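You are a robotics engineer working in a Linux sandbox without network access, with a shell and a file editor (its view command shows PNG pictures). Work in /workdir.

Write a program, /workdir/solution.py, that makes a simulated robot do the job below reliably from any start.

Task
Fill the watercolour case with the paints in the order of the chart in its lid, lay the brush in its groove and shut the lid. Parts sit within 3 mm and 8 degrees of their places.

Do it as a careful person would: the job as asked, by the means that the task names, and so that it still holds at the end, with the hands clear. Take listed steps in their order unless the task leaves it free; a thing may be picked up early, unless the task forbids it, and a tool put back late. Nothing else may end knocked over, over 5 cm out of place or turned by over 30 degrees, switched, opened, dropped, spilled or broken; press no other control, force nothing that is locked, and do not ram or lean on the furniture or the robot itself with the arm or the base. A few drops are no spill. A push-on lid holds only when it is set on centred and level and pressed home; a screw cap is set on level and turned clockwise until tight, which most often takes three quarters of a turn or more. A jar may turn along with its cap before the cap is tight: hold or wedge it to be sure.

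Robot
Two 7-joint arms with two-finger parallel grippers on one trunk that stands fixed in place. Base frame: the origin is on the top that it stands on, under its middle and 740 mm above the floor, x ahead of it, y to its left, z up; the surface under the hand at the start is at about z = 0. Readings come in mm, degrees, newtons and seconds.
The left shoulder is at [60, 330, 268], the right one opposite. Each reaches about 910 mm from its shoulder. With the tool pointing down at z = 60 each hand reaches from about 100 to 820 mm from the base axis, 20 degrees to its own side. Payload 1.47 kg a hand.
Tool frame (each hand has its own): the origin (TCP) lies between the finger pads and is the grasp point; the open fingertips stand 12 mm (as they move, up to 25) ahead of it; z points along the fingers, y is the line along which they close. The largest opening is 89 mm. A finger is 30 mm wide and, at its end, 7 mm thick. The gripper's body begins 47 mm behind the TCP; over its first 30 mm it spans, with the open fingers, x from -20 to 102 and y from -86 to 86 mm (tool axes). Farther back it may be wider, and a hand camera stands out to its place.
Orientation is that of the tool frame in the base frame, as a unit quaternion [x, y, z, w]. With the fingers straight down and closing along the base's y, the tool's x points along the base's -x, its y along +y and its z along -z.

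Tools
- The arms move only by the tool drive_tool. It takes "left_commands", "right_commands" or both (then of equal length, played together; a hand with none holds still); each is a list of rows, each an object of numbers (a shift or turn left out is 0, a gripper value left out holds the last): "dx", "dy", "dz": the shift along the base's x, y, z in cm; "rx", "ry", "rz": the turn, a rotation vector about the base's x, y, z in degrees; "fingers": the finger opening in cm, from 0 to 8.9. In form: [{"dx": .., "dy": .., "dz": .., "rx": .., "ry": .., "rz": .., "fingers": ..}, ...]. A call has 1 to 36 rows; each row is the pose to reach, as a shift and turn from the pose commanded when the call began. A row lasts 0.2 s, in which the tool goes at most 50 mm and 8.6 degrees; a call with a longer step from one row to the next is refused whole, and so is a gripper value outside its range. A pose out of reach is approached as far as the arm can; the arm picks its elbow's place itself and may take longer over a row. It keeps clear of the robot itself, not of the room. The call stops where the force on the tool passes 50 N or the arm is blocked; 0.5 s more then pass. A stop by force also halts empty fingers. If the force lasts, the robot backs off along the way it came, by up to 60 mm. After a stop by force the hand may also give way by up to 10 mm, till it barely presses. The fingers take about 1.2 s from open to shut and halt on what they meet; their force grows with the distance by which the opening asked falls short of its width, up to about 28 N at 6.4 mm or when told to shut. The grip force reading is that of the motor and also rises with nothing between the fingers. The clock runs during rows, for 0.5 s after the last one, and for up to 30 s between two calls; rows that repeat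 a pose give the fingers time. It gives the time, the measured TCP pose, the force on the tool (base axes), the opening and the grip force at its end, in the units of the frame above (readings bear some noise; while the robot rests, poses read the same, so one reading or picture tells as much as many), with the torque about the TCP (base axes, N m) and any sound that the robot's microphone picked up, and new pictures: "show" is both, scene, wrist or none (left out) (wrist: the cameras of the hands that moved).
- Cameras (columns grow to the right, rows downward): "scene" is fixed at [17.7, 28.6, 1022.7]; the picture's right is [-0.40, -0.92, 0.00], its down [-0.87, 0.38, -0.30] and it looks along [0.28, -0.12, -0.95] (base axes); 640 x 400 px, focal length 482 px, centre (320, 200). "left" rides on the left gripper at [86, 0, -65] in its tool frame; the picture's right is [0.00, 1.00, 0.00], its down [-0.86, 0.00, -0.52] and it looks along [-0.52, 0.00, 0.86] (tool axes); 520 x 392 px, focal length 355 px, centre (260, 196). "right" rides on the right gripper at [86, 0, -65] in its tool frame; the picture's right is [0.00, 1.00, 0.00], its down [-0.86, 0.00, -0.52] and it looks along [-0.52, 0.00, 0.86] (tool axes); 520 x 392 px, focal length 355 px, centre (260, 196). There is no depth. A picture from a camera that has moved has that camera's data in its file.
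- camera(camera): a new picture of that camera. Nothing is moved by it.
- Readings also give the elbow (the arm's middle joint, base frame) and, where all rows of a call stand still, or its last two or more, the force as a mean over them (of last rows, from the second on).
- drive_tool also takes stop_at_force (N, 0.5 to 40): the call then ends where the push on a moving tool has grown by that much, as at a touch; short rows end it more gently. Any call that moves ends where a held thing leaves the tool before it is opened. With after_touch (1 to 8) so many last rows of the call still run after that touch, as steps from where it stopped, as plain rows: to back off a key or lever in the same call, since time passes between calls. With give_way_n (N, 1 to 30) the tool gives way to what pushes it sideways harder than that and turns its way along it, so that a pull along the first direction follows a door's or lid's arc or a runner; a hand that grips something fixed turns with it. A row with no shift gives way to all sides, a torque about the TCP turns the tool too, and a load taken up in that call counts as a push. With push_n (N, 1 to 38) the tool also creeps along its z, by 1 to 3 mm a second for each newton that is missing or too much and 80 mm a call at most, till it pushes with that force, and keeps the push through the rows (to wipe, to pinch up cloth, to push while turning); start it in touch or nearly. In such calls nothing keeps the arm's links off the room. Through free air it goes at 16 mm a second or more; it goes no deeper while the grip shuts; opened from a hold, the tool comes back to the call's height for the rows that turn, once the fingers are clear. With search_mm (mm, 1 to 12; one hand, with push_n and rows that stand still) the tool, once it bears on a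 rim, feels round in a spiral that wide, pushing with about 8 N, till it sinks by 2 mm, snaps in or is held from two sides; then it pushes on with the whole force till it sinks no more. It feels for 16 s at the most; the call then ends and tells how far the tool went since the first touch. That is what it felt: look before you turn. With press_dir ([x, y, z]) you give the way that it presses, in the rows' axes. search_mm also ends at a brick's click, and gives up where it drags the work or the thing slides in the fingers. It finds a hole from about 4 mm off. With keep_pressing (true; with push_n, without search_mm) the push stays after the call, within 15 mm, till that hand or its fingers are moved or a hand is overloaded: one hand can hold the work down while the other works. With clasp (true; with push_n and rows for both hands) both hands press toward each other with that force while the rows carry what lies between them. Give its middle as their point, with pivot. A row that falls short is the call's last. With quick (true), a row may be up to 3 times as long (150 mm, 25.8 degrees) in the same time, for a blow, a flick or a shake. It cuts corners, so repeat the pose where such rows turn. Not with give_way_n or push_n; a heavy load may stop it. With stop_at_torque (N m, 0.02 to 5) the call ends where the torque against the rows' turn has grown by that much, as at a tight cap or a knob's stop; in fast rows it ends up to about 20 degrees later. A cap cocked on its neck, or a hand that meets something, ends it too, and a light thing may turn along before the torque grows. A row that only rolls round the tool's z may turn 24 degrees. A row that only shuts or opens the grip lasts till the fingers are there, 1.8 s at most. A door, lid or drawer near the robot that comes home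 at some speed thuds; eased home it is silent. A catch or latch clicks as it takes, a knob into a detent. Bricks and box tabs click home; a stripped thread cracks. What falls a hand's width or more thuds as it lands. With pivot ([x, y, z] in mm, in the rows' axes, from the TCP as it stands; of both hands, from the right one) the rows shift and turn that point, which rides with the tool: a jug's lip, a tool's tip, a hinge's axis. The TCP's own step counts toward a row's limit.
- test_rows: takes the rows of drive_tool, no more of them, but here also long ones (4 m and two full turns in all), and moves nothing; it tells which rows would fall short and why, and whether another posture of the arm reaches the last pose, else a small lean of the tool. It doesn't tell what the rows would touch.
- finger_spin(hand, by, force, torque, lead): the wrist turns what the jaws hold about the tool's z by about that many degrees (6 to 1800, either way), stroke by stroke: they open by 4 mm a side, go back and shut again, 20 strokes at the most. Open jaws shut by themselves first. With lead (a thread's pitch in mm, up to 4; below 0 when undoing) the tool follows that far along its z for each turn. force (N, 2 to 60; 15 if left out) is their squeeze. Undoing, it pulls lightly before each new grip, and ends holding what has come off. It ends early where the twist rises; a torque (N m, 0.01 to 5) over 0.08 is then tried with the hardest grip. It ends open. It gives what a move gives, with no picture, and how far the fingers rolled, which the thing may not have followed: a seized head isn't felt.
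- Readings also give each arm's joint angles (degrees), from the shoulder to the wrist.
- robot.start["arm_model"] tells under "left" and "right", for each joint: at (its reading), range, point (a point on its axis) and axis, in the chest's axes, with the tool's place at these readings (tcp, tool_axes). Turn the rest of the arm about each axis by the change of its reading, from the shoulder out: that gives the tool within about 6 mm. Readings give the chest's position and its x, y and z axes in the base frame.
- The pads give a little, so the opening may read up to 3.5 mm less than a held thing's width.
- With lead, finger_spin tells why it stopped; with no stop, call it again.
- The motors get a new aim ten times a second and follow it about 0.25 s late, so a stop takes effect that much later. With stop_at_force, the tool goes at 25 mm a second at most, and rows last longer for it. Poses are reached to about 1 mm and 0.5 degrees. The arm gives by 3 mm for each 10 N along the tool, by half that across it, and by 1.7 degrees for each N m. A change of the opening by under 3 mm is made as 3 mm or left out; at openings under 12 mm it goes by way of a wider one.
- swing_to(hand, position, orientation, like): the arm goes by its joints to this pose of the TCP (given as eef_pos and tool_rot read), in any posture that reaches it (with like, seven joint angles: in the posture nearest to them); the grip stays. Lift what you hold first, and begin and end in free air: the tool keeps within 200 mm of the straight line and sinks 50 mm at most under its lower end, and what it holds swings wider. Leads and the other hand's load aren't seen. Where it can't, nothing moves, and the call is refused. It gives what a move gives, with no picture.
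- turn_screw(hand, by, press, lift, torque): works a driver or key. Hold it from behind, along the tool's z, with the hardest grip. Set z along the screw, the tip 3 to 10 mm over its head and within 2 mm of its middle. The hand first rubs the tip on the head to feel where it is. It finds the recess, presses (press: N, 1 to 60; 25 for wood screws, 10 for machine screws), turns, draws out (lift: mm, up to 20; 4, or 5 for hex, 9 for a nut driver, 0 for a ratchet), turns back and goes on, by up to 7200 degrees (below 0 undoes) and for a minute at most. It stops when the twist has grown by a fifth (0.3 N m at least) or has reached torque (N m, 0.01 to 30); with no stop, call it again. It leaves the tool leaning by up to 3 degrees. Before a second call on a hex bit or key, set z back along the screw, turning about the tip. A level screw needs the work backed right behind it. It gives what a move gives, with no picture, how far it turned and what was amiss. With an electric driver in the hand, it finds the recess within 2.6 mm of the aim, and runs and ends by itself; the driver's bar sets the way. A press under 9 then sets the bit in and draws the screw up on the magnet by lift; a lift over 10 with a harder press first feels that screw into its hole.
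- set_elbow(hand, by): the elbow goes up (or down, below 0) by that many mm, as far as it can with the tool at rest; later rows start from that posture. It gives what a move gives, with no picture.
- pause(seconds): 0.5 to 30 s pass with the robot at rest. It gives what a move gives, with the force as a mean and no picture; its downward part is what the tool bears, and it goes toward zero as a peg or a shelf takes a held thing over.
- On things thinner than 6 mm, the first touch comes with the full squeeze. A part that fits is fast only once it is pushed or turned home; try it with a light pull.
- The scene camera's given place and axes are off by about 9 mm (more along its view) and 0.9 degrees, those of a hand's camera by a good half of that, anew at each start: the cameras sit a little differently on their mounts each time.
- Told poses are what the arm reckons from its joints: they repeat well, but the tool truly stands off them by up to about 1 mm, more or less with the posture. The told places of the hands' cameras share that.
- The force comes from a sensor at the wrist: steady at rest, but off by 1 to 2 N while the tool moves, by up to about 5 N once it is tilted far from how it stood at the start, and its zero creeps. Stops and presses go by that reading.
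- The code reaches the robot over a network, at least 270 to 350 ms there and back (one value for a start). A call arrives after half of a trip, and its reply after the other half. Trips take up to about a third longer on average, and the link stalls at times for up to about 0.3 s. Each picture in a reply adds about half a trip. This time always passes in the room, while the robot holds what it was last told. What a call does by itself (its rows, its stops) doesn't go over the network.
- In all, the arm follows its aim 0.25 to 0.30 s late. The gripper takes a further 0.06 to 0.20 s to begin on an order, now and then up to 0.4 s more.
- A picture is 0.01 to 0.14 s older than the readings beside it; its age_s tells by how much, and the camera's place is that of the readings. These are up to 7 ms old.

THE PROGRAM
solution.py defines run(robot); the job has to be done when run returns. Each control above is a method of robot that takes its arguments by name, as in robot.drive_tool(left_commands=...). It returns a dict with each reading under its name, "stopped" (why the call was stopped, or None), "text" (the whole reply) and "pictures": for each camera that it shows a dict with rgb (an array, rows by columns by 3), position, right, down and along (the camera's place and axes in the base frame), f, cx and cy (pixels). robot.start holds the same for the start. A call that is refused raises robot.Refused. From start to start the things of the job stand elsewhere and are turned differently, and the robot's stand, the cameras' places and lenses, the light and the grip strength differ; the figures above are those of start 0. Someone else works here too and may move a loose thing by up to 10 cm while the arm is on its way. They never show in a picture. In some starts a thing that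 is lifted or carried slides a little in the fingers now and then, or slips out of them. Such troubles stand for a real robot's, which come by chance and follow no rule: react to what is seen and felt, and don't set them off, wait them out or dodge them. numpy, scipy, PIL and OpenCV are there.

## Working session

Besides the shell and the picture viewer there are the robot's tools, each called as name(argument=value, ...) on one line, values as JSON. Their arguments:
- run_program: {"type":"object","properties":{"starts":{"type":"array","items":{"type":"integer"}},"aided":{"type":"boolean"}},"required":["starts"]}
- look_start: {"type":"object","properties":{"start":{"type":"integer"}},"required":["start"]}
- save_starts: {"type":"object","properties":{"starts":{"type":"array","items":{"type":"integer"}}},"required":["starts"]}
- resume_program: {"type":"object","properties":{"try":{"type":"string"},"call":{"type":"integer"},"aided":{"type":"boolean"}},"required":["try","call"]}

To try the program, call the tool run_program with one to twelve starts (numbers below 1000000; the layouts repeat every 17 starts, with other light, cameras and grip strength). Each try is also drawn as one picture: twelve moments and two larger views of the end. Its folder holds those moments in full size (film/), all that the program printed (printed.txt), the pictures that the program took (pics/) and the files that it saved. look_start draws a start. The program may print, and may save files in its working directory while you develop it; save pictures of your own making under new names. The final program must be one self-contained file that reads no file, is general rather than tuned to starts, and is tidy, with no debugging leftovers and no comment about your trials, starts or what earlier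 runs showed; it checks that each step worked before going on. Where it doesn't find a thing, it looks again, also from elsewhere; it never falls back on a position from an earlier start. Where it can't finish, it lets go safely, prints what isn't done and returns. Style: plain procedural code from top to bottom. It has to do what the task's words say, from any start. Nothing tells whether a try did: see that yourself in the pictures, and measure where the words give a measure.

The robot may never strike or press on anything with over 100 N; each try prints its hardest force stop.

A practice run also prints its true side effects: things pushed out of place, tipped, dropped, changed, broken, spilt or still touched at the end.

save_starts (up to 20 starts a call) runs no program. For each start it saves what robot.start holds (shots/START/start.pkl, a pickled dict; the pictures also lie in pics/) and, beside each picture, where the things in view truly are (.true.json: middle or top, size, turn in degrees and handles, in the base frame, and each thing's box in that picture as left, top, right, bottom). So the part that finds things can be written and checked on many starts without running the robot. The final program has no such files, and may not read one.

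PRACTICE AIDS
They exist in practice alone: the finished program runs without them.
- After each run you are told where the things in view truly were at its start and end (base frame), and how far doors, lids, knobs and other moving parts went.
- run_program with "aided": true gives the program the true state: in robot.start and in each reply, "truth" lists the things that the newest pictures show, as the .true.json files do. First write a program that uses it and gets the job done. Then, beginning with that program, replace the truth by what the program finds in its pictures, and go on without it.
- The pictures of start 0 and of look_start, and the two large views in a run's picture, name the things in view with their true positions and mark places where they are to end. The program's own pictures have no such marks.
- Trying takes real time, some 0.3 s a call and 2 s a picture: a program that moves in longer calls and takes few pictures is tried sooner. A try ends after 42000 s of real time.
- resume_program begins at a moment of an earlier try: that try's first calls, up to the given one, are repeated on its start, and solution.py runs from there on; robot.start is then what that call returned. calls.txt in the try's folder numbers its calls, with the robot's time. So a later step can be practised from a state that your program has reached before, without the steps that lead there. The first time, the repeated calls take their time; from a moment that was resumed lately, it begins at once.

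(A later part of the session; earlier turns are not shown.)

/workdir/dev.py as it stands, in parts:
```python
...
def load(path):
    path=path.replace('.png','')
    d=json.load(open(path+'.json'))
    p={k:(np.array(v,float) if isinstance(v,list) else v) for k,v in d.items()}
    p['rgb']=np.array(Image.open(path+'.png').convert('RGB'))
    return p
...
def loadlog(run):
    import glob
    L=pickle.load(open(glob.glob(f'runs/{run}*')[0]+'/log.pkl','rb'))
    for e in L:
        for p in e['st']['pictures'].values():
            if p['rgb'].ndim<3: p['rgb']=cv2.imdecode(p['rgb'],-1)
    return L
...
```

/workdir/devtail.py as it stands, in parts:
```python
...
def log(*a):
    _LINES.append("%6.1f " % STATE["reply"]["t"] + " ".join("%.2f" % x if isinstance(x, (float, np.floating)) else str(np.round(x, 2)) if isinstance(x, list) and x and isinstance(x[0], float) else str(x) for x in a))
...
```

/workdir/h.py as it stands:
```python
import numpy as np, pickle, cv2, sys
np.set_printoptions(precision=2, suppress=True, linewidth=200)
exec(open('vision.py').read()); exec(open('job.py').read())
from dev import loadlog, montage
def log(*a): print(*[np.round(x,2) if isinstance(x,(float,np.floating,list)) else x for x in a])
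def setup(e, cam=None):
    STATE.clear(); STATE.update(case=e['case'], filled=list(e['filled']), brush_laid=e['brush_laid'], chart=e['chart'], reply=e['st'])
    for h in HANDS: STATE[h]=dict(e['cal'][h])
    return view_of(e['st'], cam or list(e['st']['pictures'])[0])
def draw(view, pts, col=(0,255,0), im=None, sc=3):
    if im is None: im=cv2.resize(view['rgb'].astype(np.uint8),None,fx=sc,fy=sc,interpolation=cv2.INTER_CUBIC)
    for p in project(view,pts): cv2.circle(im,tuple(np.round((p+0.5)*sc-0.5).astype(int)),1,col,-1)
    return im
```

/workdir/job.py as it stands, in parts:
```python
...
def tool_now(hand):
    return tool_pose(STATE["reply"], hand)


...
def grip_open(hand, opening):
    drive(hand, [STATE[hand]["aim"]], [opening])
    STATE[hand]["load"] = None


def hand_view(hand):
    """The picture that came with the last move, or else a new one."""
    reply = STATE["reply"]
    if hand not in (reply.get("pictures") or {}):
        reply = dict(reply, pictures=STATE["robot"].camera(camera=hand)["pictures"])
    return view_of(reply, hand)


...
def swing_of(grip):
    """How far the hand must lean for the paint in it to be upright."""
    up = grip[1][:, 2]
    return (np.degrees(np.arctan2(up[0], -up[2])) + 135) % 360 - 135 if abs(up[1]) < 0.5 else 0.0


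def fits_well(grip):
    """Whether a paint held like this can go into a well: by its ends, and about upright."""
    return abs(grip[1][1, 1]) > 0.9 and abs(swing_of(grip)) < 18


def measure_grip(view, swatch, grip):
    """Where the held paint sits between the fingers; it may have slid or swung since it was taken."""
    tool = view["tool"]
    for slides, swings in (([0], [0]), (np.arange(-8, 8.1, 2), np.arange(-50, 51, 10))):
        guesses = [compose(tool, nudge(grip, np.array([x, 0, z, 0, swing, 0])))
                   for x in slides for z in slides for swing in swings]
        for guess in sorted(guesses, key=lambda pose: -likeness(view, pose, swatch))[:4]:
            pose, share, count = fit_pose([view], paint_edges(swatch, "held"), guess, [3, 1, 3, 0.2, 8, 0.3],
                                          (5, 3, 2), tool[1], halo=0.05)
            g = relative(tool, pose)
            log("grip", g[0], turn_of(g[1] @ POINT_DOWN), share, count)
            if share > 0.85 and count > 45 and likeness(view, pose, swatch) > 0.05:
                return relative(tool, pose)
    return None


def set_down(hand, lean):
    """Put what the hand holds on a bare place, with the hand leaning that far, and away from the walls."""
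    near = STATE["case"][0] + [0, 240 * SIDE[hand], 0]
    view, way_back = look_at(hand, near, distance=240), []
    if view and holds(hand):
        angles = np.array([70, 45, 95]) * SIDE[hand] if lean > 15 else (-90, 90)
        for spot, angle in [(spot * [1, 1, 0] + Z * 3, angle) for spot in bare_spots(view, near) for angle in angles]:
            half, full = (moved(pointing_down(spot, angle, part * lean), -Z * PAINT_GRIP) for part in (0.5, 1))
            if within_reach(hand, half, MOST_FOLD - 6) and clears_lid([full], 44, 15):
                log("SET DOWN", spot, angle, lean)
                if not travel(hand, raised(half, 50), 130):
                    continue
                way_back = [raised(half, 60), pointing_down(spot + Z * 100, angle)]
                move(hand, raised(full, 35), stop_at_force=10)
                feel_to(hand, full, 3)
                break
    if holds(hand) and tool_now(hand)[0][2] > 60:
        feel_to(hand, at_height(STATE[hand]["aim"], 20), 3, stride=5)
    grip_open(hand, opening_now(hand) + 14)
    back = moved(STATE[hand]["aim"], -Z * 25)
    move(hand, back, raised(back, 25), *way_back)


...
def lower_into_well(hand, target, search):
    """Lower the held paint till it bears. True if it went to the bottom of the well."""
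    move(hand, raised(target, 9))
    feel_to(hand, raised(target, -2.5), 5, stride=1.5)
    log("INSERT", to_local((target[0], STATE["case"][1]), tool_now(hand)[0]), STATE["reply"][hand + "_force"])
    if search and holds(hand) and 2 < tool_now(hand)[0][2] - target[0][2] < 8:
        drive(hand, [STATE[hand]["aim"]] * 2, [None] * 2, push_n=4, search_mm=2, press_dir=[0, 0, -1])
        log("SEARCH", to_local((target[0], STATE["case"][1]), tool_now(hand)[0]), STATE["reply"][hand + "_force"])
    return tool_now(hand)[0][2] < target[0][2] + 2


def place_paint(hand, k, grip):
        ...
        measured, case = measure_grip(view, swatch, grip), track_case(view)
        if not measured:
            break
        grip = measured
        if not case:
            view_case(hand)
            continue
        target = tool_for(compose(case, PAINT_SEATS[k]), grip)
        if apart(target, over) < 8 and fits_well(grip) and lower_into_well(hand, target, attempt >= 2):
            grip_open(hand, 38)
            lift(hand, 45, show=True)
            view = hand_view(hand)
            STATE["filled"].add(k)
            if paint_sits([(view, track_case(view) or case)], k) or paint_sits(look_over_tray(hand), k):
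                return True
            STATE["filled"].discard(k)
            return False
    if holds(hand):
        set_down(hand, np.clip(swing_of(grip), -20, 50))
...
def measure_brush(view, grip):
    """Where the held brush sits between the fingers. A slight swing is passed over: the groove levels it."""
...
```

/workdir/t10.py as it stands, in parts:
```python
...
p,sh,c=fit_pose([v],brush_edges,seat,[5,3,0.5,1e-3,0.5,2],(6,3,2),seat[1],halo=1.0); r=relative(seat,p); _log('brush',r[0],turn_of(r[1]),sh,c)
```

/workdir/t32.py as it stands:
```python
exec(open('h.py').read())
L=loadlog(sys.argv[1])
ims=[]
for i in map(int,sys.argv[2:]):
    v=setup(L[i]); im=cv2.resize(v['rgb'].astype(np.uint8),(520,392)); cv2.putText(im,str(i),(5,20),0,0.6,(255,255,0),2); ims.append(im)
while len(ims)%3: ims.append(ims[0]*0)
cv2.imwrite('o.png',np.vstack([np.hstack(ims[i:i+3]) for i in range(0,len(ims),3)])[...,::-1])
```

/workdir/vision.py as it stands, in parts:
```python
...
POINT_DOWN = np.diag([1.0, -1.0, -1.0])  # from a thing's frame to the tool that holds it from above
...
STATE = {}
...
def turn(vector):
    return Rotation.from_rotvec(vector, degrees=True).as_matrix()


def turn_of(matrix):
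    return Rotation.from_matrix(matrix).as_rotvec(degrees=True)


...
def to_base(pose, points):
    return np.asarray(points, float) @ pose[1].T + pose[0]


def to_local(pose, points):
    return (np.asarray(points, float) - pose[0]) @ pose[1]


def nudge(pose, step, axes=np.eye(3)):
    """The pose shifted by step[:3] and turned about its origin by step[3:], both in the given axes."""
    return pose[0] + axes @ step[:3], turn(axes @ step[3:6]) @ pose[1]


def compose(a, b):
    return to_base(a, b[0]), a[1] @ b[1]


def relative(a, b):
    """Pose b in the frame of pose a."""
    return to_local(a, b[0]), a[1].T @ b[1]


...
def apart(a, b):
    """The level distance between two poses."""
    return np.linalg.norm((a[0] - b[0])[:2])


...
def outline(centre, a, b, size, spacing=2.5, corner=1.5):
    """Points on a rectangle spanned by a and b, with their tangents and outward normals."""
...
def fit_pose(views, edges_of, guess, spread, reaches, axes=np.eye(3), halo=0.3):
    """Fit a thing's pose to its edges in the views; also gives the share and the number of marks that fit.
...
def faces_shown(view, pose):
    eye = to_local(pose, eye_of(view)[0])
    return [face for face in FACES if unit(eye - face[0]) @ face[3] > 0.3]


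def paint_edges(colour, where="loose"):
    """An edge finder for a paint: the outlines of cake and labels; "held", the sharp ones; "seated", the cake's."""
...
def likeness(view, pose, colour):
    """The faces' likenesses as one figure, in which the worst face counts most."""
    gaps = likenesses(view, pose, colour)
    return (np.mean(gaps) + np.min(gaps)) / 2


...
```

```bash
cd /workdir; cat > chk.py <<'EOF'
import sys, pickle, numpy as np, glob
order=['yellow','orange','red','purple','blue','green','brown']
for d in sorted(glob.glob('runs/%s_start*'%sys.argv[1]), key=lambda s:int(s.split('start')[1])):
    L=pickle.load(open(d+'/log.pkl','rb'))
    last={}
    for e in L:
        for x in e['st'].get('truth',[]):
            n=x['name']; last[n.split()[0 if 'paint' in n else -1]]=x
    c=last['case']; a=np.radians(c['yaw']); R=np.array([[np.cos(a),-np.sin(a)],[np.sin(a),np.cos(a)]])
    out=[]
    for k,n in enumerate(order+['brush']):
        x=last[n]; p=(np.array(x['centre'][:2])-c['centre'][:2])@R
        p-= [26*(k-3),11] if k<7 else [0,-31]
        out.append('%s(%.0f,%.0f,%.0f|%.0f)'%(n[:2],p[0],p[1],x['centre'][2],(x['yaw']-c['yaw']+90)%180-90))
    txt=open(d+'/log.txt').read()
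    print(d[5:],' '.join(out),'ins',txt.count('INSERT'),'srch',txt.count('SEARCH'),'hunt',txt.count('HUNT'),'set',txt.count('SET DOWN'), repr(open(d+'/printed.txt').read()[:100]))
EOF
python3 chk.py 031; grep -E "HUNT|SET DOWN|INSERT|SEARCH|STOPPED|pick left|brush left|thud|left the|sits [0-9]" runs/031_start25/log.txt | cut -c1-230
```

```text
031_start17 ye(-1,0,27|0) or(-1,-0,27|0) re(1,0,27|0) pu(1,-0,27|0) bl(1,-0,27|0) gr(-0,0,27|0) br(-0,-0,27|0) br(0,-0,25|0) ins 7 srch 0 hunt 0 set 0 ''
031_start18 ye(-0,1,27|0) or(0,0,27|0) re(0,-1,27|0) pu(0,0,27|0) bl(-0,-0,27|1) gr(-0,-0,27|0) br(-0,-0,27|0) br(0,-0,25|0) ins 7 srch 0 hunt 1 set 0 ''
031_start19 ye(1,1,27|0) or(0,-0,27|0) re(1,-0,27|0) pu(1,0,27|0) bl(0,-1,27|0) gr(-0,-0,27|0) br(1,1,27|0) br(1,-0,25|0) ins 7 srch 0 hunt 0 set 0 ''
031_start20 ye(1,0,27|0) or(0,1,27|0) re(1,0,27|0) pu(0,0,27|0) bl(0,1,27|0) gr(0,-0,27|0) br(0,-0,27|0) br(1,0,25|0) ins 8 srch 0 hunt 0 set 0 ''
031_start21 ye(0,0,27|0) or(0,1,27|0) re(0,1,27|0) pu(0,0,27|0) bl(0,-0,27|0) gr(0,-0,27|0) br(0,1,27|0) br(-0,0,25|0) ins 7 srch 0 hunt 0 set 0 ''
031_start22 ye(0,1,27|0) or(0,0,27|0) re(0,0,27|0) pu(0,0,27|0) bl(0,-0,27|0) gr(-1,1,27|0) br(-1,0,27|0) br(0,-0,25|0) ins 7 srch 0 hunt 0 set 0 ''
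031_start23 ye(1,0,27|0) or(0,0,27|0) re(1,0,27|0) pu(0,1,27|0) bl(1,1,27|0) gr(0,-0,27|-2) br(0,-0,27|0) br(-0,0,25|0) ins 9 srch 0 hunt 0 set 0 ''
031_start24 ye(0,1,27|0) or(0,1,27|0) re(0,-0,27|0) pu(1,0,27|0) bl(-0,0,27|0) gr(-0,0,27|0) br(0,-0,27|0) br(1,1,25|0) ins 7 srch 0 hunt 0 set 0 ''
031_start25 ye(0,-0,27|1) or(1,-1,27|0) re(-0,0,27|0) pu(0,0,27|0) bl(1,0,27|1) gr(-0,0,27|1) br(0,1,27|0) br(1,-0,25|0) ins 33 srch 10 hunt 9 set 4 ''
031_start26 ye(0,-1,27|0) or(0,-0,27|0) re(0,0,27|0) pu(0,-0,27|0) bl(0,-0,27|0) gr(0,0,27|0) br(0,-0,27|0) br(0,-0,25|0) ins 7 srch 0 hunt 1 set 0 ''
031_start27 ye(-1,-0,27|0) or(-1,-1,27|0) re(-1,1,27|0) pu(-1,-0,27|0) bl(-1,0,27|0) gr(-1,1,27|0) br(-1,1,27|0) br(1,-0,25|0) ins 9 srch 0 hunt 0 set 0 ''
031_start28 ye(-1,1,27|0) or(-1,1,27|0) re(0,0,27|0) pu(-1,0,27|0) bl(-0,-0,27|0) gr(-0,-0,27|0) br(-1,-0,27|-1) br(-1,-0,25|0) ins 9 srch 0 hunt 0 set 0 ''
 137.4 pick left 0.24
 146.8 INSERT [ 0.36 -0.12 -0.2 ] [0.2 0.1 0.4]
 149.6 sits 0 [1.16]
 165.2 pick left 0.60
 181.2 INSERT [-1.23  1.36 13.57] [-0.3 -0.5  0.1]
 185.7 INSERT [-0.34  0.47 17.34] [-0.4  0.1  0.7]
 190.0 INSERT [-0.21  0.92 18.01] [0.5 0.5 1.5]
 195.1 INSERT [-0.34  0.87 12.28] [0.6 0.1 0. ]
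 199.9 INSERT [-1.87  0.51 14.06] [0.  1.9 0.4]
 204.2 SET DOWN [ 314. -490.    3.] -70 17.25
 220.5 HUNT paint 2 [ 314.62 -490.     58.3 ]
 241.2 pick left 0.19
 255.3 INSERT [-0.46 -0.42  6.84] [-0.1 -0.1  0.4]
 259.8 INSERT [-0.47 -0.11  6.89] [-0.3  0.   0.3]
 264.2 INSERT [ 0.29 -0.07  6.74] [0.  0.4 0.1]
 281.7 SEARCH [2.2  0.02 6.04] [0.9 0.2 3. ]
 286.4 INSERT [-0.8  -0.56  6.01] [-0.2  0.3  0.4]
 303.9 SEARCH [-3.63  0.72  5.71] [-1.2 -0.6  2. ]
 308.6 INSERT [-0.52 -0.03  5.78] [0.1 0.  0.3]
 326.1 SEARCH [-1.06 -2.44  5.18] [ 0.9 -1.2  5.5]
 331.0 INSERT [-0.88  0.16  6.02] [-0.2  0.2  0. ]
 348.4 SEARCH [ 0.96 -0.57  6.02] [-0.7  1.1  3.2]
 353.1 INSERT [0.11 0.9  6.2 ] [-0.2  0.2  0.3]
 370.6 SEARCH [-2.65  1.79  6.  ] [-1.1  0.8  3.8]
 374.7 SET DOWN [ 314. -490.    3.] -90 1.60
 390.6 HUNT paint 2 [ 313.16 -489.82   57.8 ]
 407.0 pick left 0.05
 420.9 INSERT [-0.34 -0.39  5.8 ] [0.  0.2 0.4]
 425.4 INSERT [0.29 0.17 6.17] [0.1 0.1 0.5]
 430.1 INSERT [-0.36 -0.08  5.34] [-0.2 -0.1  0.8]
 447.4 SEARCH [-3.21  0.09  4.84] [-1.3  0.6  3.7]
 452.1 INSERT [-0.14  0.49  6.24] [0.1 0.3 0.4]
 469.4 SEARCH [-2.94  0.26  6.14] [-0.9 -0.5  4. ]
 474.2 INSERT [-0.16  0.41  6.38] [-0.3  0.3  0.8]
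 491.6 SEARCH [ 1.13 -1.42  5.88] [ 0.9 -0.4  3.7]
 496.3 INSERT [-0.46 -0.15  5.83] [-0.2  0.1  0.3]
 496.3    ! call 191 drive_tool ['the right tool went since the first touch: [-2.7, -4.0, -0.1]', 'stopped in row 2 (right hand): it sank and bears again, or is held from two sides; the commanded pose is now the measured one', 'ST
 502.7 SEARCH [ 3.36 -1.99  5.83] [0.  0.3 0.4]
 507.4 INSERT [-0.44  0.19  5.82] [0.1 0.  0.4]
 524.8 SEARCH [1.73 0.53 5.62] [-0.1  0.9  3.8]
 528.9 SET DOWN [ 314. -490.    3.] -90 1.23
 544.8 HUNT paint 2 [ 313.5  -489.07   58.7 ]
 561.2 pick left 0.33
 575.6 INSERT [-0.39  0.9   6.14] [ 0.  -0.1  0.6]
 578.8    ! call 223 drive_tool ['stopped in row 1 (right hand): the held thing left the tool; the commanded pose is now the measured one', 'STOPPED stopped in row 1 (right hand): the held thing left the tool; the commanded pose i
 580.0 INSERT [-0.13  1.87 10.15] [1.  0.1 0.1]
 581.7 HUNT paint 2 [316.92 -54.16  23.4 ]
 607.8 pick left 0.57
 615.5 INSERT [ 0.23 -0.2   4.17] [ 0.   0.4 -0.2]
 620.8 INSERT [-0.01 -0.04 -0.39] [ 0.1 -0.2  0.3]
 623.9 sits 1 [0.84]
 629.4 HUNT paint 3 [388.41 145.98  12.4 ]
 649.0 pick left 0.68
 658.9 INSERT [ 0.2   0.61 -0.13] [-0.1  0.5  0.4]
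 662.2 sits 2 [0.8]
 674.7 pick left 0.31
 685.1 INSERT [0.35 0.28 5.04] [-0.4  0.6  1. ]
 690.5 INSERT [-0.6   0.12  0.16] [-0.3  0.1  1.3]
 693.3 sits 3 [1.28]
 712.0 pick left 0.28
 722.8 INSERT [-0.01  0.27  0.03] [0.1 0.6 0.5]
 725.6 sits 4 [1.02]
 734.2 pick left 0.56
 743.7 INSERT [-0.11 -0.42  0.34] [-0.2  0.6  0.8]
 746.6 sits 5 [1.09]
 758.6 pick left 0.45
 770.1 INSERT [ 0.23 -0.03  4.7 ] [-0.1  0.4  0.5]
 775.5 INSERT [ 0.14  0.35 -0.05] [-0.3  0.4  1.1]
 778.4 sits 6 [0.65]
 789.8 brush left 0.79
 828.6 sits 1 [0.67 0.99]
 828.6 sits 2 [0.78 0.81]
 828.6 sits 3 [1.13 1.04]
 828.6 sits 4 [0.94 1.22]
 828.6 sits 5 [1.39 3.47]
 828.6 sits 6 [0.89 3.21]
 828.6 HUNT paint 1 [321.75 -28.04  26.8 ]
 842.8 pick left 4.35
 845.2 HUNT paint 1 [322.6  -30.51  25.47]
 857.7 pick left 0.61
 866.1 SET DOWN [342. 280.   3.] -90 -20.00
 880.2 HUNT paint 1 [342.79 280.04  58.5 ]
 895.5 pick left 0.24
 905.3 INSERT [ 0.06  0.72 -0.34] [0.1 0.3 0.5]
 908.1 sits 0 [0.96]
 921.7 sits 0 [0.79 0.88]
 921.7 sits 2 [0.7  0.85]
 921.7 sits 3 [1.   1.42]
 921.7 sits 4 [1.21 1.25]
 921.7 sits 5 [1.7  3.08]
 921.7 sits 6 [0.9  3.35]
 921.7 HUNT paint 2 [317.99 -53.69  26.8 ]
 950.3 pick left 0.19
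 960.4 INSERT [ 0.43  0.24 -0.02] [0.3 0.3 0.5]
 963.4 sits 1 [0.79]
 977.6 sits 0 [0.78 0.86]
 977.6 sits 1 [0.66 0.73]
 977.6 sits 2 [0.82 0.87]
 977.6 sits 3 [1.03 1.06]
 977.6 sits 4 [1.11 1.37]
 977.6 sits 5 [1.52 3.25]
 977.6 sits 6 [0.88 3.2 ]
```

```bash
cd /workdir; awk '$1>=150 && $1<=290' runs/031_start25/log.txt | cut -c1-330
```

```text
 156.6    ! call 74 swing_to ['right q [ -2 -30   1 160   1  51  95]']
 158.3    pic 17 call 75 ['right'] 
 160.0 seen 1 [ 328.31 -325.05   16.38] [-0.02 -0.    1.  ] [0.98 0.45 0.13] [3.2 0.6 2.8 7.6 8.3 7.4 3.4 6.3 8.4] 57.52
 160.0 seen 1 [ 400.84 -299.31   13.67] [-0.01 -0.    1.  ] [0.45 0.32 0.23] [3.5 3.  2.8 4.3 5.4 3.9 0.8 4.5 5.6] 27.00
 160.0    pic 18 call 76 ['right'] 
 162.2 pick fit [ 328.16 -325.38   17.45] [0.01 0.02 1.  ] 1.00 2
 165.2 pick left 0.60
 170.7    ! call 81 swing_to ['left q [ 35 -28 -14 150  -7  57 -54]', 'right q [ 43  -9   3 154   2  33 144]']
 172.3    pic 19 call 82 ['right'] [('orange', [319.0, -53.0, 41.0], -99.0, 1)]
 174.0 grip [-0.32  0.14 23.67] [-0.02  0.71  0.06] 0.37 28
 174.0 grip [ 6.73 -1.07 19.  ] [-0.01 -5.75  0.01] 0.88 67
 174.0 case fit [-0.07 -0.55 -0.46] 0.96 206
 174.0    pic 20 call 83 ['right'] [('yellow', [323.0, -28.0, 27.0], -99.0, 0), ('orange', [319.0, -48.0, 36.0], -99.0, 6)]
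 178.1 grip [ 5.86 -0.95 20.16] [-0.01 -5.01 -0.  ] 0.88 67
 178.1 case fit [-0.2   0.23 -0.45] 0.87 189
 181.2 INSERT [-1.23  1.36 13.57] [-0.3 -0.5  0.1]
 181.2    pic 21 call 86 ['right'] [('orange', [317.0, -49.0, 39.0], -99.0, 0)]
 182.9 grip [ 7.07 -1.15 17.18] [-0.   -9.42 -0.01] 0.95 72
 182.9 case fit [ 0.39 -0.14 -0.23] 0.84 180
 185.7 INSERT [-0.34  0.47 17.34] [-0.4  0.1  0.7]
 185.7    pic 22 call 89 ['right'] [('yellow', [323.0, -29.0, 27.0], -99.0, 0), ('orange', [318.0, -49.0, 35.0], -99.0, 5), ('lid', [380.0, -116.0, 68.0], 112.0, None)]
 187.1 grip [ 7.23 -1.13 16.9 ] [-0.02 -9.54  0.03] 0.96 73
 187.1 case fit [-0.1   0.15 -0.58] 0.88 191
 190.0 INSERT [-0.21  0.92 18.01] [0.5 0.5 1.5]
 190.0    pic 23 call 92 ['right'] [('case', [300.0, -103.0, 17.0], -99.0, 0), ('yellow', [323.0, -28.0, 27.0], -99.0, 0), ('orange', [317.0, -50.0, 35.0], -99.0, 5)]
 191.6 grip [ 7.35 -1.15 16.75] [-0.02 -9.61  0.05] 0.95 72
 191.6 case fit [ 0.    0.42 -0.37] 0.87 189
 195.1 INSERT [-0.34  0.87 12.28] [0.6 0.1 0. ]
 195.1    pic 24 call 95 ['right'] [('case', [300.0, -104.0, 17.0], -99.0, 0), ('yellow', [320.0, -29.0, 34.0], -99.0, 1), ('orange', [317.0, -49.0, 40.0], -99.0, 5)]
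 196.8 grip [ 6.81 -0.73 15.42] [  0.   -17.25  -0.05] 0.89 68
 196.8 case fit [-0.58 -0.28 -0.17] 0.92 200
 196.8    ! call 96 drive_tool ['right q [ 45  13   7 132 -12  52 160]']
 198.3    ! call 97 drive_tool ['right q [ 45  12   7 132 -12  51 160]']
 199.9 INSERT [-1.87  0.51 14.06] [0.  1.9 0.4]
 199.9    pic 25 call 98 ['right'] [('case', [299.0, -104.0, 17.0], -99.0, 0), ('yellow', [303.0, -342.0, 144.0], -143.0, 2), ('orange', [286.0, -354.0, 150.0], -143.0, 2), ('lid', [379.0, -117.0, 68.0], 112.0, None)]
 204.2 SET DOWN [ 314. -490.    3.] -70 17.25
 204.2    ! call 99 swing_to ['left q [ 35 -28 -14 150  -7  57 -54]', 'right q [  0 -37   2 158  -6  69 147]']
 209.5    ! call 102 swing_to ['right q [-20 -36   0 165 -12  49  78]']
 220.5 HUNT paint 2 [ 314.62 -490.     58.3 ]
 220.5    ! call 108 swing_to ['left q [ 35 -28 -13 150  -7  57 -54]', 'right q [-32 -21   0 161  -1  40  39]']
 227.0    pic 26 call 111 ['right'] [('yellow', [307.0, -470.0, 8.0], -70.0, 0), ('orange', [314.0, -490.0, 8.0], -71.0, 0)]
 229.1 seen 1 [ 313.17 -490.8    10.68] [-0.    0.01  1.  ] [0.83 0.41 0.21] [3.  0.9 2.1 6.4 7.2 6.3 2.5 5.2 7.4] 44.70
 229.1 seen 1 [ 306.08 -470.98    9.27] [0.   0.01 1.  ] [1.   0.84 0.33] [1.2 3.4 4.7 7.3 8.  6.3 4.2 5.6 7.5] 34.51
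 233.7    pic 27 call 114 ['right'] 
 235.7 seen 1 [ 314.22 -491.09    8.72] [-0.02 -0.    1.  ] [0.91 0.41 0.12] [3.2 0.5 2.6 7.4 8.2 7.2 3.2 6.2 8.3] 52.58
 235.7 seen 1 [ 401.09 -296.33   14.19] [-0.05  0.01  1.  ] [0.67 0.46 0.32] [2.6 2.  2.3 4.7 5.5 4.4 1.7 3.6 5.6] 39.03
 235.7 seen 1 [ 305.86 -473.82   15.29] [0.27 0.29 0.92] [0.7  0.54 0.1 ] [1.5 2.6 4.4 7.1 7.8 6.1 2.8 6.3 7.7] 13.54
 235.7    pic 28 call 115 ['right'] 
 238.2 pick fit [ 314.1  -490.66    7.14] [-0.01  0.01  1.  ] 0.97 2
 241.2 pick left 0.19
 243.4    ! call 119 drive_tool ['right q [-11 -49  13 180  14  48  69]']
 248.0    ! call 121 swing_to ['right q [ 26 -33   0 173   0  39 113]']
 249.7    pic 29 call 122 ['right'] [('yellow', [321.0, -33.0, 46.0], -98.0, 3), ('orange', [318.0, -54.0, 46.0], -99.0, 1)]
 252.3 grip [-0.05  0.13 23.67] [-0.02 -1.39  0.05] 1.00 76
 252.3 case fit [-0.39 -0.74 -0.31] 0.96 208
 255.3 INSERT [-0.46 -0.42  6.84] [-0.1 -0.1  0.4]
 255.3    pic 30 call 125 ['right'] [('yellow', [321.0, -34.0, 45.0], -98.0, 5), ('orange', [318.0, -55.0, 46.0], -99.0, 2)]
 256.8 grip [-0.07  0.14 23.66] [-0.01 -1.53  0.02] 1.00 76
 256.8 case fit [-0.11 -0.1  -0.54] 0.96 207
 259.8 INSERT [-0.47 -0.11  6.89] [-0.3  0.   0.3]
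 259.8    pic 31 call 128 ['right'] [('yellow', [320.0, -34.0, 45.0], -98.0, 5), ('orange', [317.0, -55.0, 46.0], -99.0, 2)]
 261.3 grip [-0.02  0.14 23.6 ] [ 0.   -1.53  0.01] 0.99 75
 261.3 case fit [ 0.13  0.33 -0.23] 0.91 197
 264.2 INSERT [ 0.29 -0.07  6.74] [0.  0.4 0.1]
 264.2    ! call 131 drive_tool ['the right tool went since the first touch: [-0.1, -1.9, -0.8]']
 281.7 SEARCH [2.2  0.02 6.04] [0.9 0.2 3. ]
 281.7    pic 32 call 132 ['right'] [('yellow', [320.0, -32.0, 44.0], -99.0, 0), ('orange', [317.0, -54.0, 45.0], -99.0, 2), ('lid', [379.0, -116.0, 68.0], 112.0, None)]
 283.4 grip [-0.2   0.13 23.72] [ 0.02 -1.34 -0.04] 1.00 76
 283.4 case fit [-0.11 -0.22 -0.33] 0.94 202
 286.4 INSERT [-0.8  -0.56  6.01] [-0.2  0.3  0.4]
 286.4    ! call 135 drive_tool ['the right tool went since the first touch: [1.0, 2.0, -0.1]']
```

```bash
cd /workdir; python3 t32.py 031_start25 19 20 21 24 26 29
```

```text
(no output)
```

View /workdir/o.png

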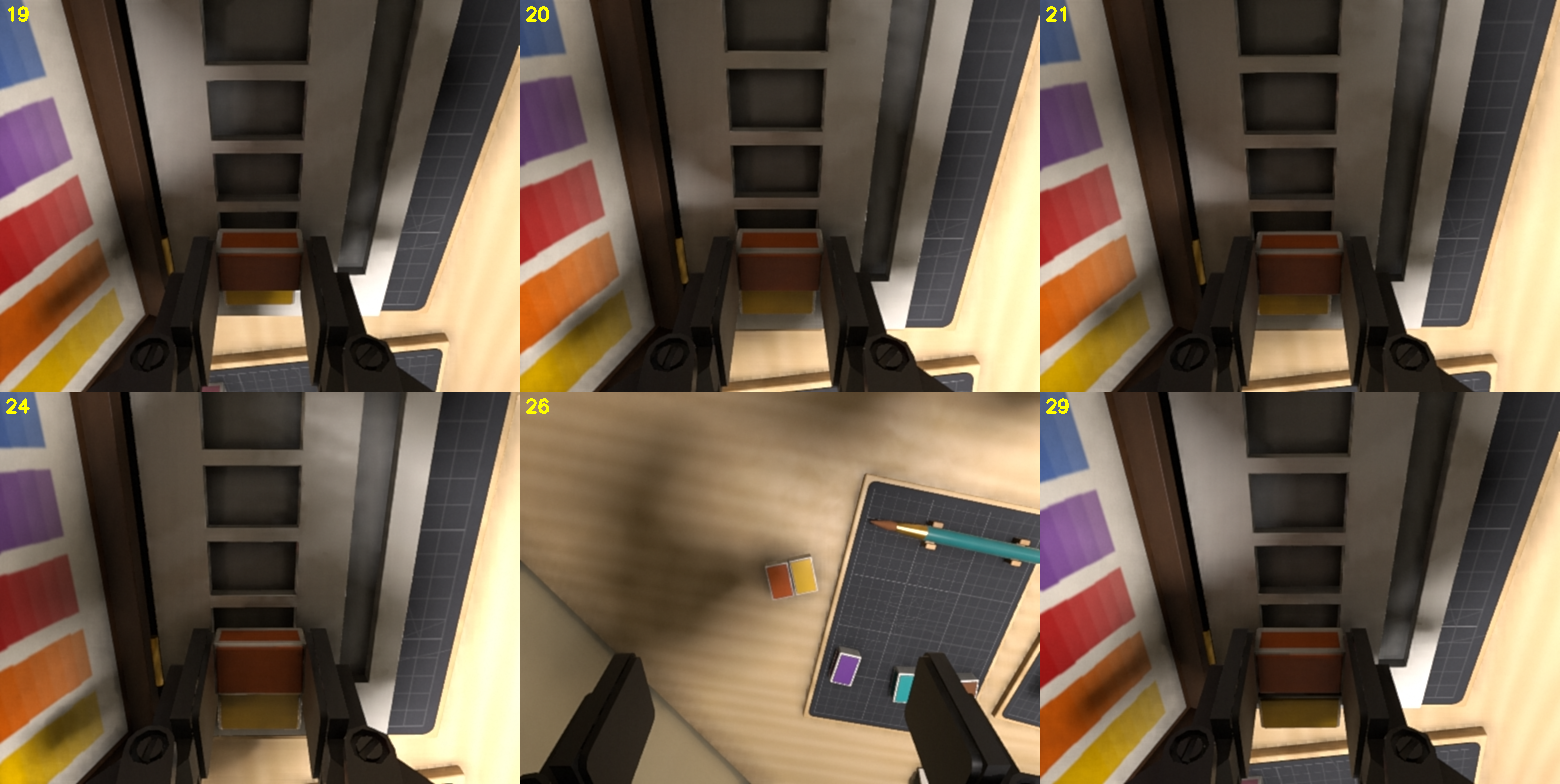

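```bash
cd /workdir; cat > t40.py <<'EOF'
exec(open('h.py').read())
L=loadlog('031_start25')
for i in (18,19,20,21,22,23,24,29):
    v=setup(L[i]); t=v['tool']
    for x in L[i]['st']['truth']:
        if x['name'].startswith(('orange','yellow')): print(i, x['name'][:6], x['centre'], x.get('tilt'), 'in tool', to_local(t, x['centre']), t[0], v['opening'])
v=setup(L[19]); sw=STATE['chart'][1]
ims=[]
for g in ([-0.3,0.14,23.67],[6.73,-1.07,19.0],[3,0,26],[1,0,28]):
    pose=compose(v['tool'],(np.array(g,float),POINT_DOWN))
    es=paint_edges(sw,'held')(v,pose,5)
    pts=np.concatenate([outline(m,a,b,s,1.3,1.5)[:,0] for m,a,b,n,s in faces_shown(v,pose)])
    im=draw(v,to_base(pose,pts),sc=5); ims.append(im[1000:1650,950:1650])
    print(g, likeness(v,pose,sw), fit_pose([v],paint_edges(sw,'held'),pose,[3,1,3,0.2,8,0.3],(5,3,2),v['tool'][1],halo=0.05)[1:], relative(v['tool'],fit_pose([v],paint_edges(sw,'held'),pose,[3,1,3,0.2,8,0.3],(5,3,2),v['tool'][1],halo=0.05)[0])[0])
cv2.imwrite('o.png',np.vstack([np.hstack(ims[:2]),np.hstack(ims[2:])])[...,::-1])
EOF
python3 t40.py
```

```text
18 yellow [323.0, -29.0, 27.0] 0 in tool [-284.5    82.92   44.96] [ 327.6 -325.2   72.6] 44.0
18 orange [329.0, -324.0, 17.0] 0 in tool [-1.68 -1.1  55.59] [ 327.6 -325.2   72.6] 44.0
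19 yellow [323.0, -29.0, 27.0] 0 in tool [-25.37  -0.34  43.  ] [318.4 -54.8  69.5] 31.9
19 orange [319.0, -53.0, 41.0] 1 in tool [-1.32 -0.26 28.53] [318.4 -54.8  69.5] 31.9
20 yellow [323.0, -28.0, 27.0] 0 in tool [-22.4   -1.22  35.46] [319.  -46.4  64.5] 31.9
20 orange [319.0, -48.0, 36.0] 6 in tool [-1.24 -0.32 28.52] [319.  -46.4  64.5] 31.9
21 yellow [323.0, -28.0, 27.0] 0 in tool [-23.89  -2.5   36.64] [317.2 -47.7  65.7] 31.9
21 orange [317.0, -49.0, 39.0] 0 in tool [-1.18  0.02 26.71] [317.2 -47.7  65.7] 31.9
22 yellow [323.0, -29.0, 27.0] 0 in tool [-22.97  -1.9   31.32] [318.6 -46.   61.7] 31.9
22 orange [318.0, -49.0, 35.0] 5 in tool [-1.4  -0.02 26.84] [318.6 -46.   61.7] 31.9
23 yellow [323.0, -28.0, 27.0] 0 in tool [-24.13  -2.2   30.41] [318.3 -45.9  61.2] 31.9
23 orange [317.0, -50.0, 35.0] 5 in tool [-0.43  0.45 26.54] [318.3 -45.9  61.2] 31.9
24 yellow [320.0, -29.0, 34.0] 1 in tool [-20.35  -0.03  24.13] [317.8 -44.7  61.3] 31.9
24 orange [317.0, -49.0, 40.0] 5 in tool [ 0.6  -0.07 21.74] [317.8 -44.7  61.3] 31.9
29 yellow [321.0, -33.0, 46.0] 3 in tool [-22.08   0.43  24.09] [318.  -55.2  69.8] 31.9
29 orange [318.0, -54.0, 46.0] 1 in tool [-0.87  0.14 23.81] [318.  -55.2  69.8] 31.9
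[-0.3, 0.14, 23.67] -0.31315404 (0.3684210526315789, 28) [-0.31  0.15 23.29]
[6.73, -1.07, 19.0] 0.2470453 (0.8947368421052632, 68) [ 5.55 -0.9  20.61]
[3, 0, 26] 0.28938547 (1.0, 76) [-0.47  0.13 28.72]
[1, 0, 28] 0.36592308 (1.0, 76) [-0.6   0.13 28.91]
```

View /workdir/o.png

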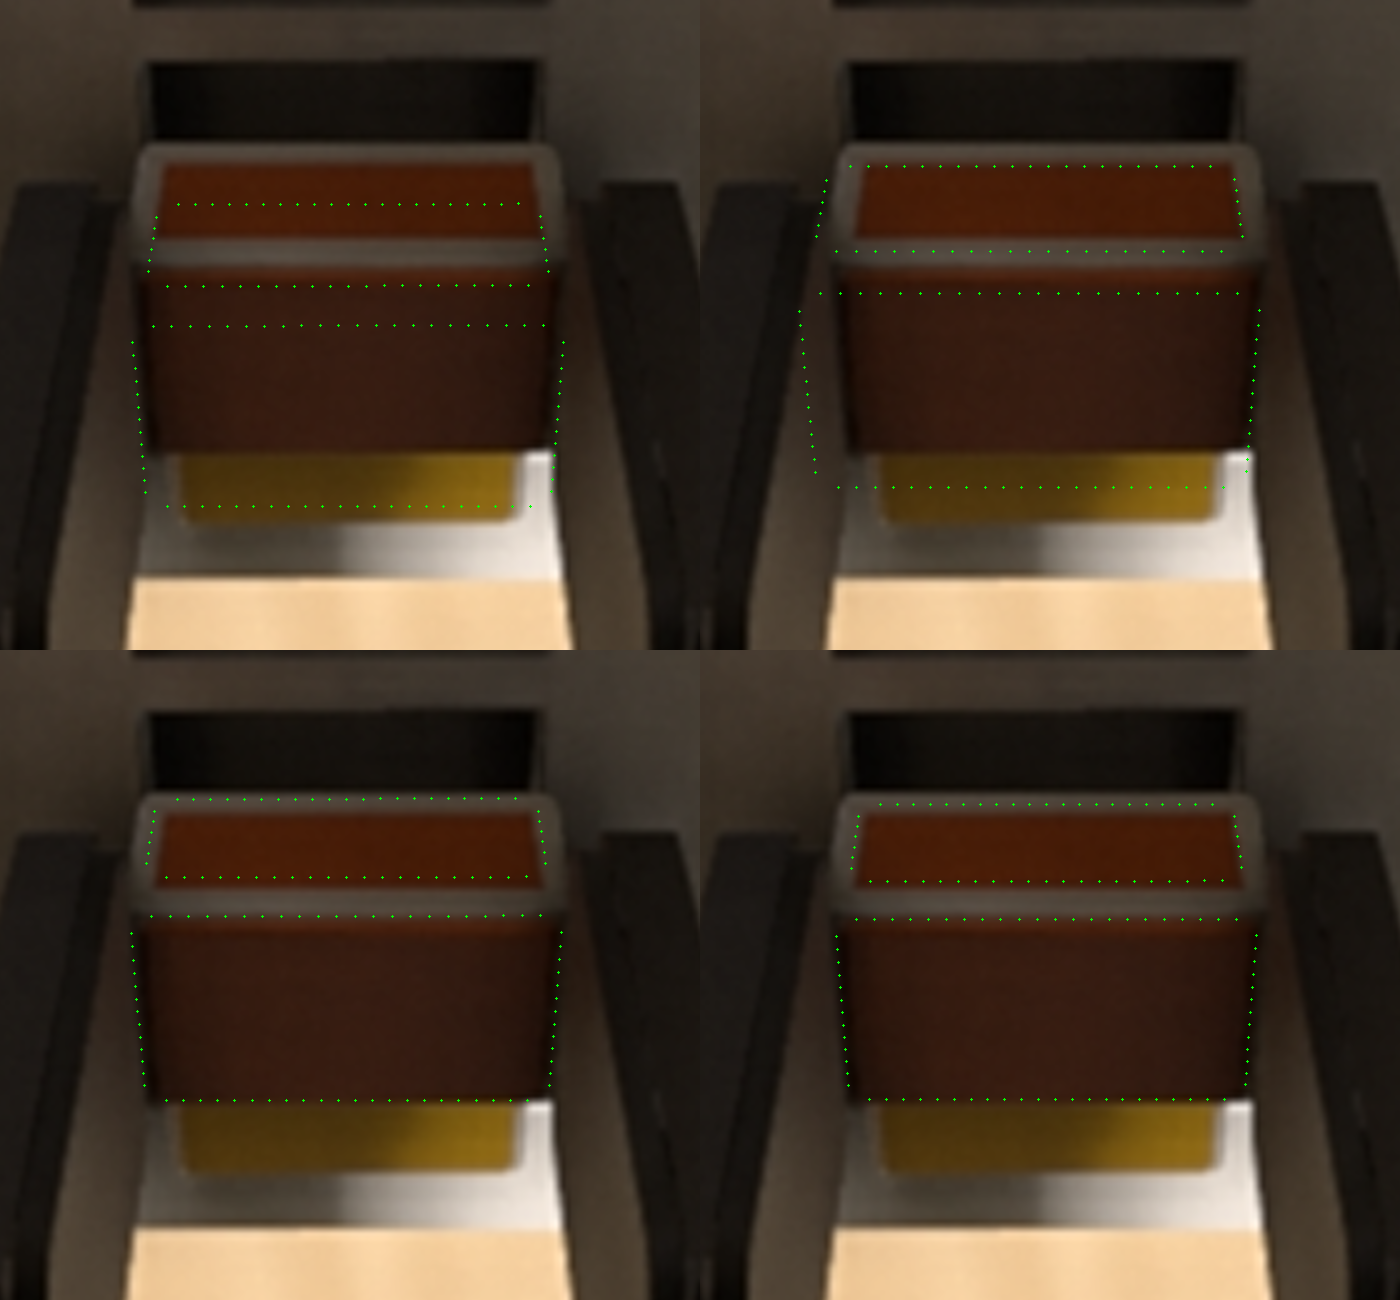

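```bash
cd /workdir; python3 - <<'EOF'
import re
s=open('job.py').read()
old=s[s.index('def measure_grip(view, swatch, grip):'):s.index('def set_down(hand, lean):')]
new='''def measure_grip(view, swatch, grip):
    """Where the held paint sits between the fingers, or None; it may have slid or swung since it was taken."""
    tool, best = view["tool"], (0.85, None)
    for slides, swings in (([0], [0]), ([0, 3, -3, 6, -6], [0]), (np.arange(-8, 8.1, 2), np.arange(-50, 51, 10))):
        guesses = [compose(tool, nudge(grip, np.array([x, 0, z, 0, swing, 0])))
                   for x in slides for z in slides for swing in swings]
        for pose in sorted(guesses, key=lambda pose: -likeness(view, pose, swatch))[:6]:
            for _ in range(2):
                pose, share, count = fit_pose([view], paint_edges(swatch, "held"), pose, [3, 0.5, 3, 0.2, 8, 0.3],
                                              (5, 3, 2), tool[1], halo=0.05)
            g = relative(tool, pose)
            log("grip", g[0], turn_of(g[1] @ POINT_DOWN), share, count)
            if share > best[0] and count > 45 and likeness(view, pose, swatch) > 0.05:
                best = share, relative(tool, pose)
            if best[0] > 0.97:
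                return best[1]
    return best[1]


'''
open('job.py','w').write(s.replace(old,new))
open('old_measure.py','w').write(old.replace('def measure_grip','def measure_grip_old'))
EOF
cat > t41.py <<'EOF'
exec(open('h.py').read()); exec(open('old_measure.py').read())
import glob, time, os
def log(*a): pass
order=['yellow','orange','red','purple','blue','green','brown']
rng=np.random.default_rng(0)
rows=[]
for d in sorted(glob.glob('runs/%s_start*'%sys.argv[1])):
    L=loadlog(os.path.basename(d))
    for i,e in enumerate(L):
        cam=list(e['st']['pictures'])[0]
        if cam=='scene' or e['chart'] is None: continue
        v=setup(e)
        if not 29<v['opening']<33: continue
        for x in e['st']['truth']:
            n=x['name'].split()[0]
            if n in order and np.linalg.norm(to_local(v['tool'],x['centre'])-[0,0,24])<9:
                true=to_local(v['tool'],x['centre']); sw=STATE['chart'][order.index(n)]
                out=[]
                for f in (measure_grip_old, measure_grip):
                    for off in ([0,0,24],[0,0,19],[0,0,21.5],[3,0,21]):
                        t0=time.process_time(); g=f(v,sw,(np.array(off,float),POINT_DOWN))
                        out.append(np.r_[g[0],swing_of(g),time.process_time()-t0] if g else np.full(5,99.))
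                rows.append((d[5:],i,n,true,np.array(out)))
pickle.dump(rows,open('g%s.pkl'%sys.argv[1],'wb'))
A=np.array([r[4] for r in rows]); T=np.array([r[3] for r in rows])
print(len(rows))
for j in range(8):
    err=A[:,j,:3]-T; bad=np.abs(err).max(1)>2.2
    print(j,'none',(A[:,j,0]==99).sum(),'bad',bad.sum(),'mean',err[~bad].mean(0),'sd',err[~bad].std(0),'swing sd',A[~bad,j,3].std().round(2),'t',A[~bad,j,4].mean().round(2), 'vs first', np.abs(A[~bad,j,:4]-A[~bad,0,:4]).mean(0))
print('x range',np.percentile(A[:,4,0],[0,5,50,95,100]))
for r in rows:
    if np.abs(r[4][4:,:3]-r[3]).max()>2.2: print(r[0],r[1],r[2],r[3],'\n',r[4][4:])
EOF
time python3 t41.py 031
```

```text
122
0 none 1 bad 1 mean [ 0.24 -0.02 -0.13] sd [0.46 0.55 0.41] swing sd 2.91 t 0.1 vs first [0. 0. 0. 0.]
1 none 5 bad 81 mean [ 0.46 -0.09 -0.28] sd [0.32 0.55 0.5 ] swing sd 4.79 t 1.91 vs first [0.17 0.   0.23 0.17]
2 none 3 bad 17 mean [ 0.28 -0.05 -0.22] sd [0.44 0.56 0.41] swing sd 3.09 t 0.2 vs first [0.08 0.   0.11 0.08]
3 none 0 bad 2 mean [ 0.4  -0.02 -0.35] sd [0.46 0.55 0.4 ] swing sd 2.91 t 0.07 vs first [0.17 0.   0.22 0.14]
4 none 0 bad 0 mean [ 0.23 -0.02 -0.12] sd [0.45 0.55 0.42] swing sd 2.84 t 0.03 vs first [0.84 0.81 0.61 0.83]
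5 none 0 bad 0 mean [ 0.26 -0.02 -0.15] sd [0.45 0.55 0.44] swing sd 2.84 t 0.14 vs first [0.86 0.82 0.64 0.85]
6 none 0 bad 0 mean [ 0.24 -0.02 -0.13] sd [0.45 0.55 0.43] swing sd 2.83 t 0.05 vs first [0.85 0.81 0.62 0.84]
7 none 0 bad 0 mean [ 0.25 -0.02 -0.14] sd [0.45 0.55 0.42] swing sd 2.86 t 0.05 vs first [0.85 0.81 0.61 0.83]
x range [-1.1  -0.78 -0.16  0.55  1.71]
real	5m53.765s
user	5m53.041s
sys	0m0.133s
```

```bash
cd /workdir; python3 - <<'EOF'
s=open('job.py').read()
def rep(a,b):
    global s
    assert s.count(a)==1,a
    s=s.replace(a,b)
rep('''    """Whether a paint held like this can go into a well: by its ends, and about upright."""
    return abs(grip[1][1, 1]) > 0.9 and abs(swing_of(grip)) < 18''',
'''    """Whether a paint held like this can go into a well: by its ends, about upright, and in the fingers' middle."""
    return abs(grip[1][1, 1]) > 0.9 and abs(swing_of(grip)) < 18 and abs(grip[0][0]) < 2.5''')
rep('''    """Lower the held paint till it bears. True if it went to the bottom of the well."""''',
'''    """Lower the held paint till it bears. Gives how far above the well's bottom that is."""''')
rep('''    return tool_now(hand)[0][2] < target[0][2] + 2
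''','''    return tool_now(hand)[0][2] - target[0][2]
''')
rep('''        if apart(target, over) < 8 and fits_well(grip) and lower_into_well(hand, target, attempt >= 2):
            grip_open(hand, 38)
''','''        if apart(target, over) > 8 or not fits_well(grip):
            continue
        height = lower_into_well(hand, target, attempt >= 2)
        if height > 8:
            break
        if height < 2:
            grip_open(hand, 38)
''')
open('job.py','w').write(s)
EOF
cat > t42.py <<'EOF'
exec(open('h.py').read())
import glob, time, os
def log(*a): pass
for d in sorted(glob.glob('runs/%s_start*'%sys.argv[1])):
    L=loadlog(os.path.basename(d))
    for i,e in enumerate(L):
        cam=list(e['st']['pictures'])[0]
        if cam=='scene' or e['chart'] is None: continue
        v=setup(e)
        if not 7<v['opening']<14: continue
        for x in e['st']['truth']:
            if 'brush' in x['name']:
                true=relative(v['tool'],(np.array(x['centre'],float),turn(Z*x['yaw'])))
                g0=(np.array([14.,0,21.5]),POINT_DOWN)
                outs=[]
                for off in ([0,0,0],[0,0,-3],[0,0,-5],[5,0,0],[-5,0,0],[10,0,0],[-10,0,0]):
                    g=measure_brush(v,(g0[0]+off,g0[1])); outs.append('(%.1f %.1f|%.0f)'%(g[0][0],g[0][2],turn_of(g[1]@POINT_DOWN)[1]))
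                print(d[5:],i,true[0],*outs)
EOF
time python3 t42.py 031; grep -h "brush grip" runs/031_start1[789]/log.txt
```

```text
031_start17 44 [14.25 -0.05 20.73] (14.5 21.7|0) (14.6 21.6|0) (14.6 21.5|0) (14.5 21.7|0) (14.5 21.7|0) (23.6 21.7|0) (7.8 22.7|-17)
031_start18 47 [14.14  0.27 21.88] (14.5 22.4|-0) (14.5 22.2|-0) (14.5 22.2|-0) (14.5 22.4|-0) (14.5 22.4|-0) (24.0 21.5|0) (4.0 21.5|0)
031_start19 44 [14.24  0.35 22.32] (13.8 22.3|-0) (13.8 22.3|-0) (13.8 22.2|-0) (13.8 22.4|0) (13.8 22.4|-0) (24.0 21.5|0) (4.6 21.9|0)
031_start20 45 [13.45 -0.21 20.93] (14.0 21.5|-0) (14.0 21.4|-0) (14.0 21.3|-0) (14.0 21.5|-0) (13.9 21.5|-0) (22.4 21.9|0) (4.0 21.5|0)
031_start21 43 [12.73 -0.36 23.44] (13.2 24.0|-1) (13.3 23.8|-1) (13.3 23.8|-1) (13.2 23.9|-1) (13.2 24.0|-1) (24.0 21.5|0) (9.1 22.7|-15)
031_start22 46 [14.66 -0.3  21.49] (14.9 22.0|-0) (14.9 21.9|0) (14.9 21.8|0) (14.9 22.0|-0) (7.3 20.7|0) (16.4 32.6|-26) (4.0 21.5|0)
031_start23 45 [15.09  0.13 22.55] (14.6 22.3|-0) (14.6 22.1|-0) (14.7 22.1|-0) (14.6 22.4|-0) (14.6 22.3|-0) (24.0 21.5|0) (9.2 22.7|-18)
031_start24 42 [14.21 -0.37 20.94] (14.7 22.0|-0) (14.7 22.0|-0) (14.7 21.9|-0) (14.7 22.0|-0) (14.7 22.1|-0) (24.0 21.5|0) (4.0 21.5|0)
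031_start25 87 [13.51  0.71 22.71] (14.4 22.6|-1) (14.4 22.5|-1) (14.5 22.4|-1) (14.4 22.6|-1) (14.4 22.6|-1) (14.4 22.6|-1) (9.1 22.7|-16)
031_start26 47 [13.97  0.31 21.92] (14.7 25.0|-0) (13.8 20.9|-9) (13.7 20.0|-11) (14.7 25.0|-0) (9.2 21.6|0) (24.0 21.5|0) (4.0 21.5|0)
031_start27 48 [13.46  0.89 21.94] (13.2 22.1|-1) (13.2 22.0|-1) (13.2 22.0|-1) (13.2 22.1|-1) (13.2 22.1|-1) (24.0 21.5|0) (4.0 21.5|0)
031_start28 46 [14.67  0.28 20.68] (14.1 21.7|-1) (14.1 21.5|-1) (14.2 21.3|-1) (14.1 21.6|-1) (14.1 21.7|-1) (24.0 21.5|0) (4.0 21.5|0)
 330.1 brush grip [14.29 -0.25 21.32] [-0.    0.18  0.49] 0.64 73
 330.1 brush grip [15.04 -0.3  21.85] [-0.04  2.9   0.5 ] 0.61 70
 330.1 brush grip [11.33  0.36 24.09] [ 0.01 -7.99  0.14] 0.56 60
 330.1 brush grip [10.24 -0.43 17.49] [-0.02 12.99  0.13] 0.40 50
 330.1 brush grip [10.27  0.16 25.99] [  0.   -17.07   0.  ] 0.48 50
 330.1 brush grip [ 7.97 -0.42 15.  ] [-0.02 23.4   0.09] 0.25 31
 330.1 brush grip [10.55  0.13 28.45] [ -0.01 -27.59  -0.04] 0.43 44
 339.1 brush grip [14.16 -0.   22.1 ] [ 0.   -0.04 -0.13] 0.54 61
 339.1 brush grip [15.81 -0.22 21.74] [-0.01  4.22  0.07] 0.22 28
 339.1 brush grip [10.37 -0.01 24.18] [  0.01 -12.59   0.12] 0.52 56
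 339.1 brush grip [ 9.92 -0.56 16.97] [-0.06 12.58  0.35] 0.29 37
 339.1 brush grip [ 9.42  0.07 25.99] [  0.02 -16.55   0.13] 0.43 46
 339.1 brush grip [ 8.06 -0.39 15.06] [-0.03 22.86  0.12] 0.24 30
 339.1 brush grip [ 9.54 -0.22 28.35] [ -0.05 -27.39  -0.2 ] 0.39 41
 349.3 brush grip [13.66 -0.1  22.07] [-0.    0.04  0.67] 0.59 67
 349.3 brush grip [14.37  0.03 19.82] [-0.02  7.61  0.27] 0.14 17
 349.3 brush grip [11.12  0.46 24.2 ] [ 0.02 -7.16  0.23] 0.45 50
 349.3 brush grip [15.96 -0.15 17.35] [-0.04 13.01  0.25] 0.16 20
 349.3 brush grip [ 9.66  0.48 25.83] [  0.03 -17.79   0.2 ] 0.28 29
 349.3 brush grip [ 9.02 -0.44 15.36] [-0.03 24.44  0.12] 0.17 21
 349.3 brush grip [10.12  0.31 28.03] [ -0.   -28.62  -0.01] 0.38 39
real	0m38.179s
user	0m36.325s
sys	0m0.180s
```

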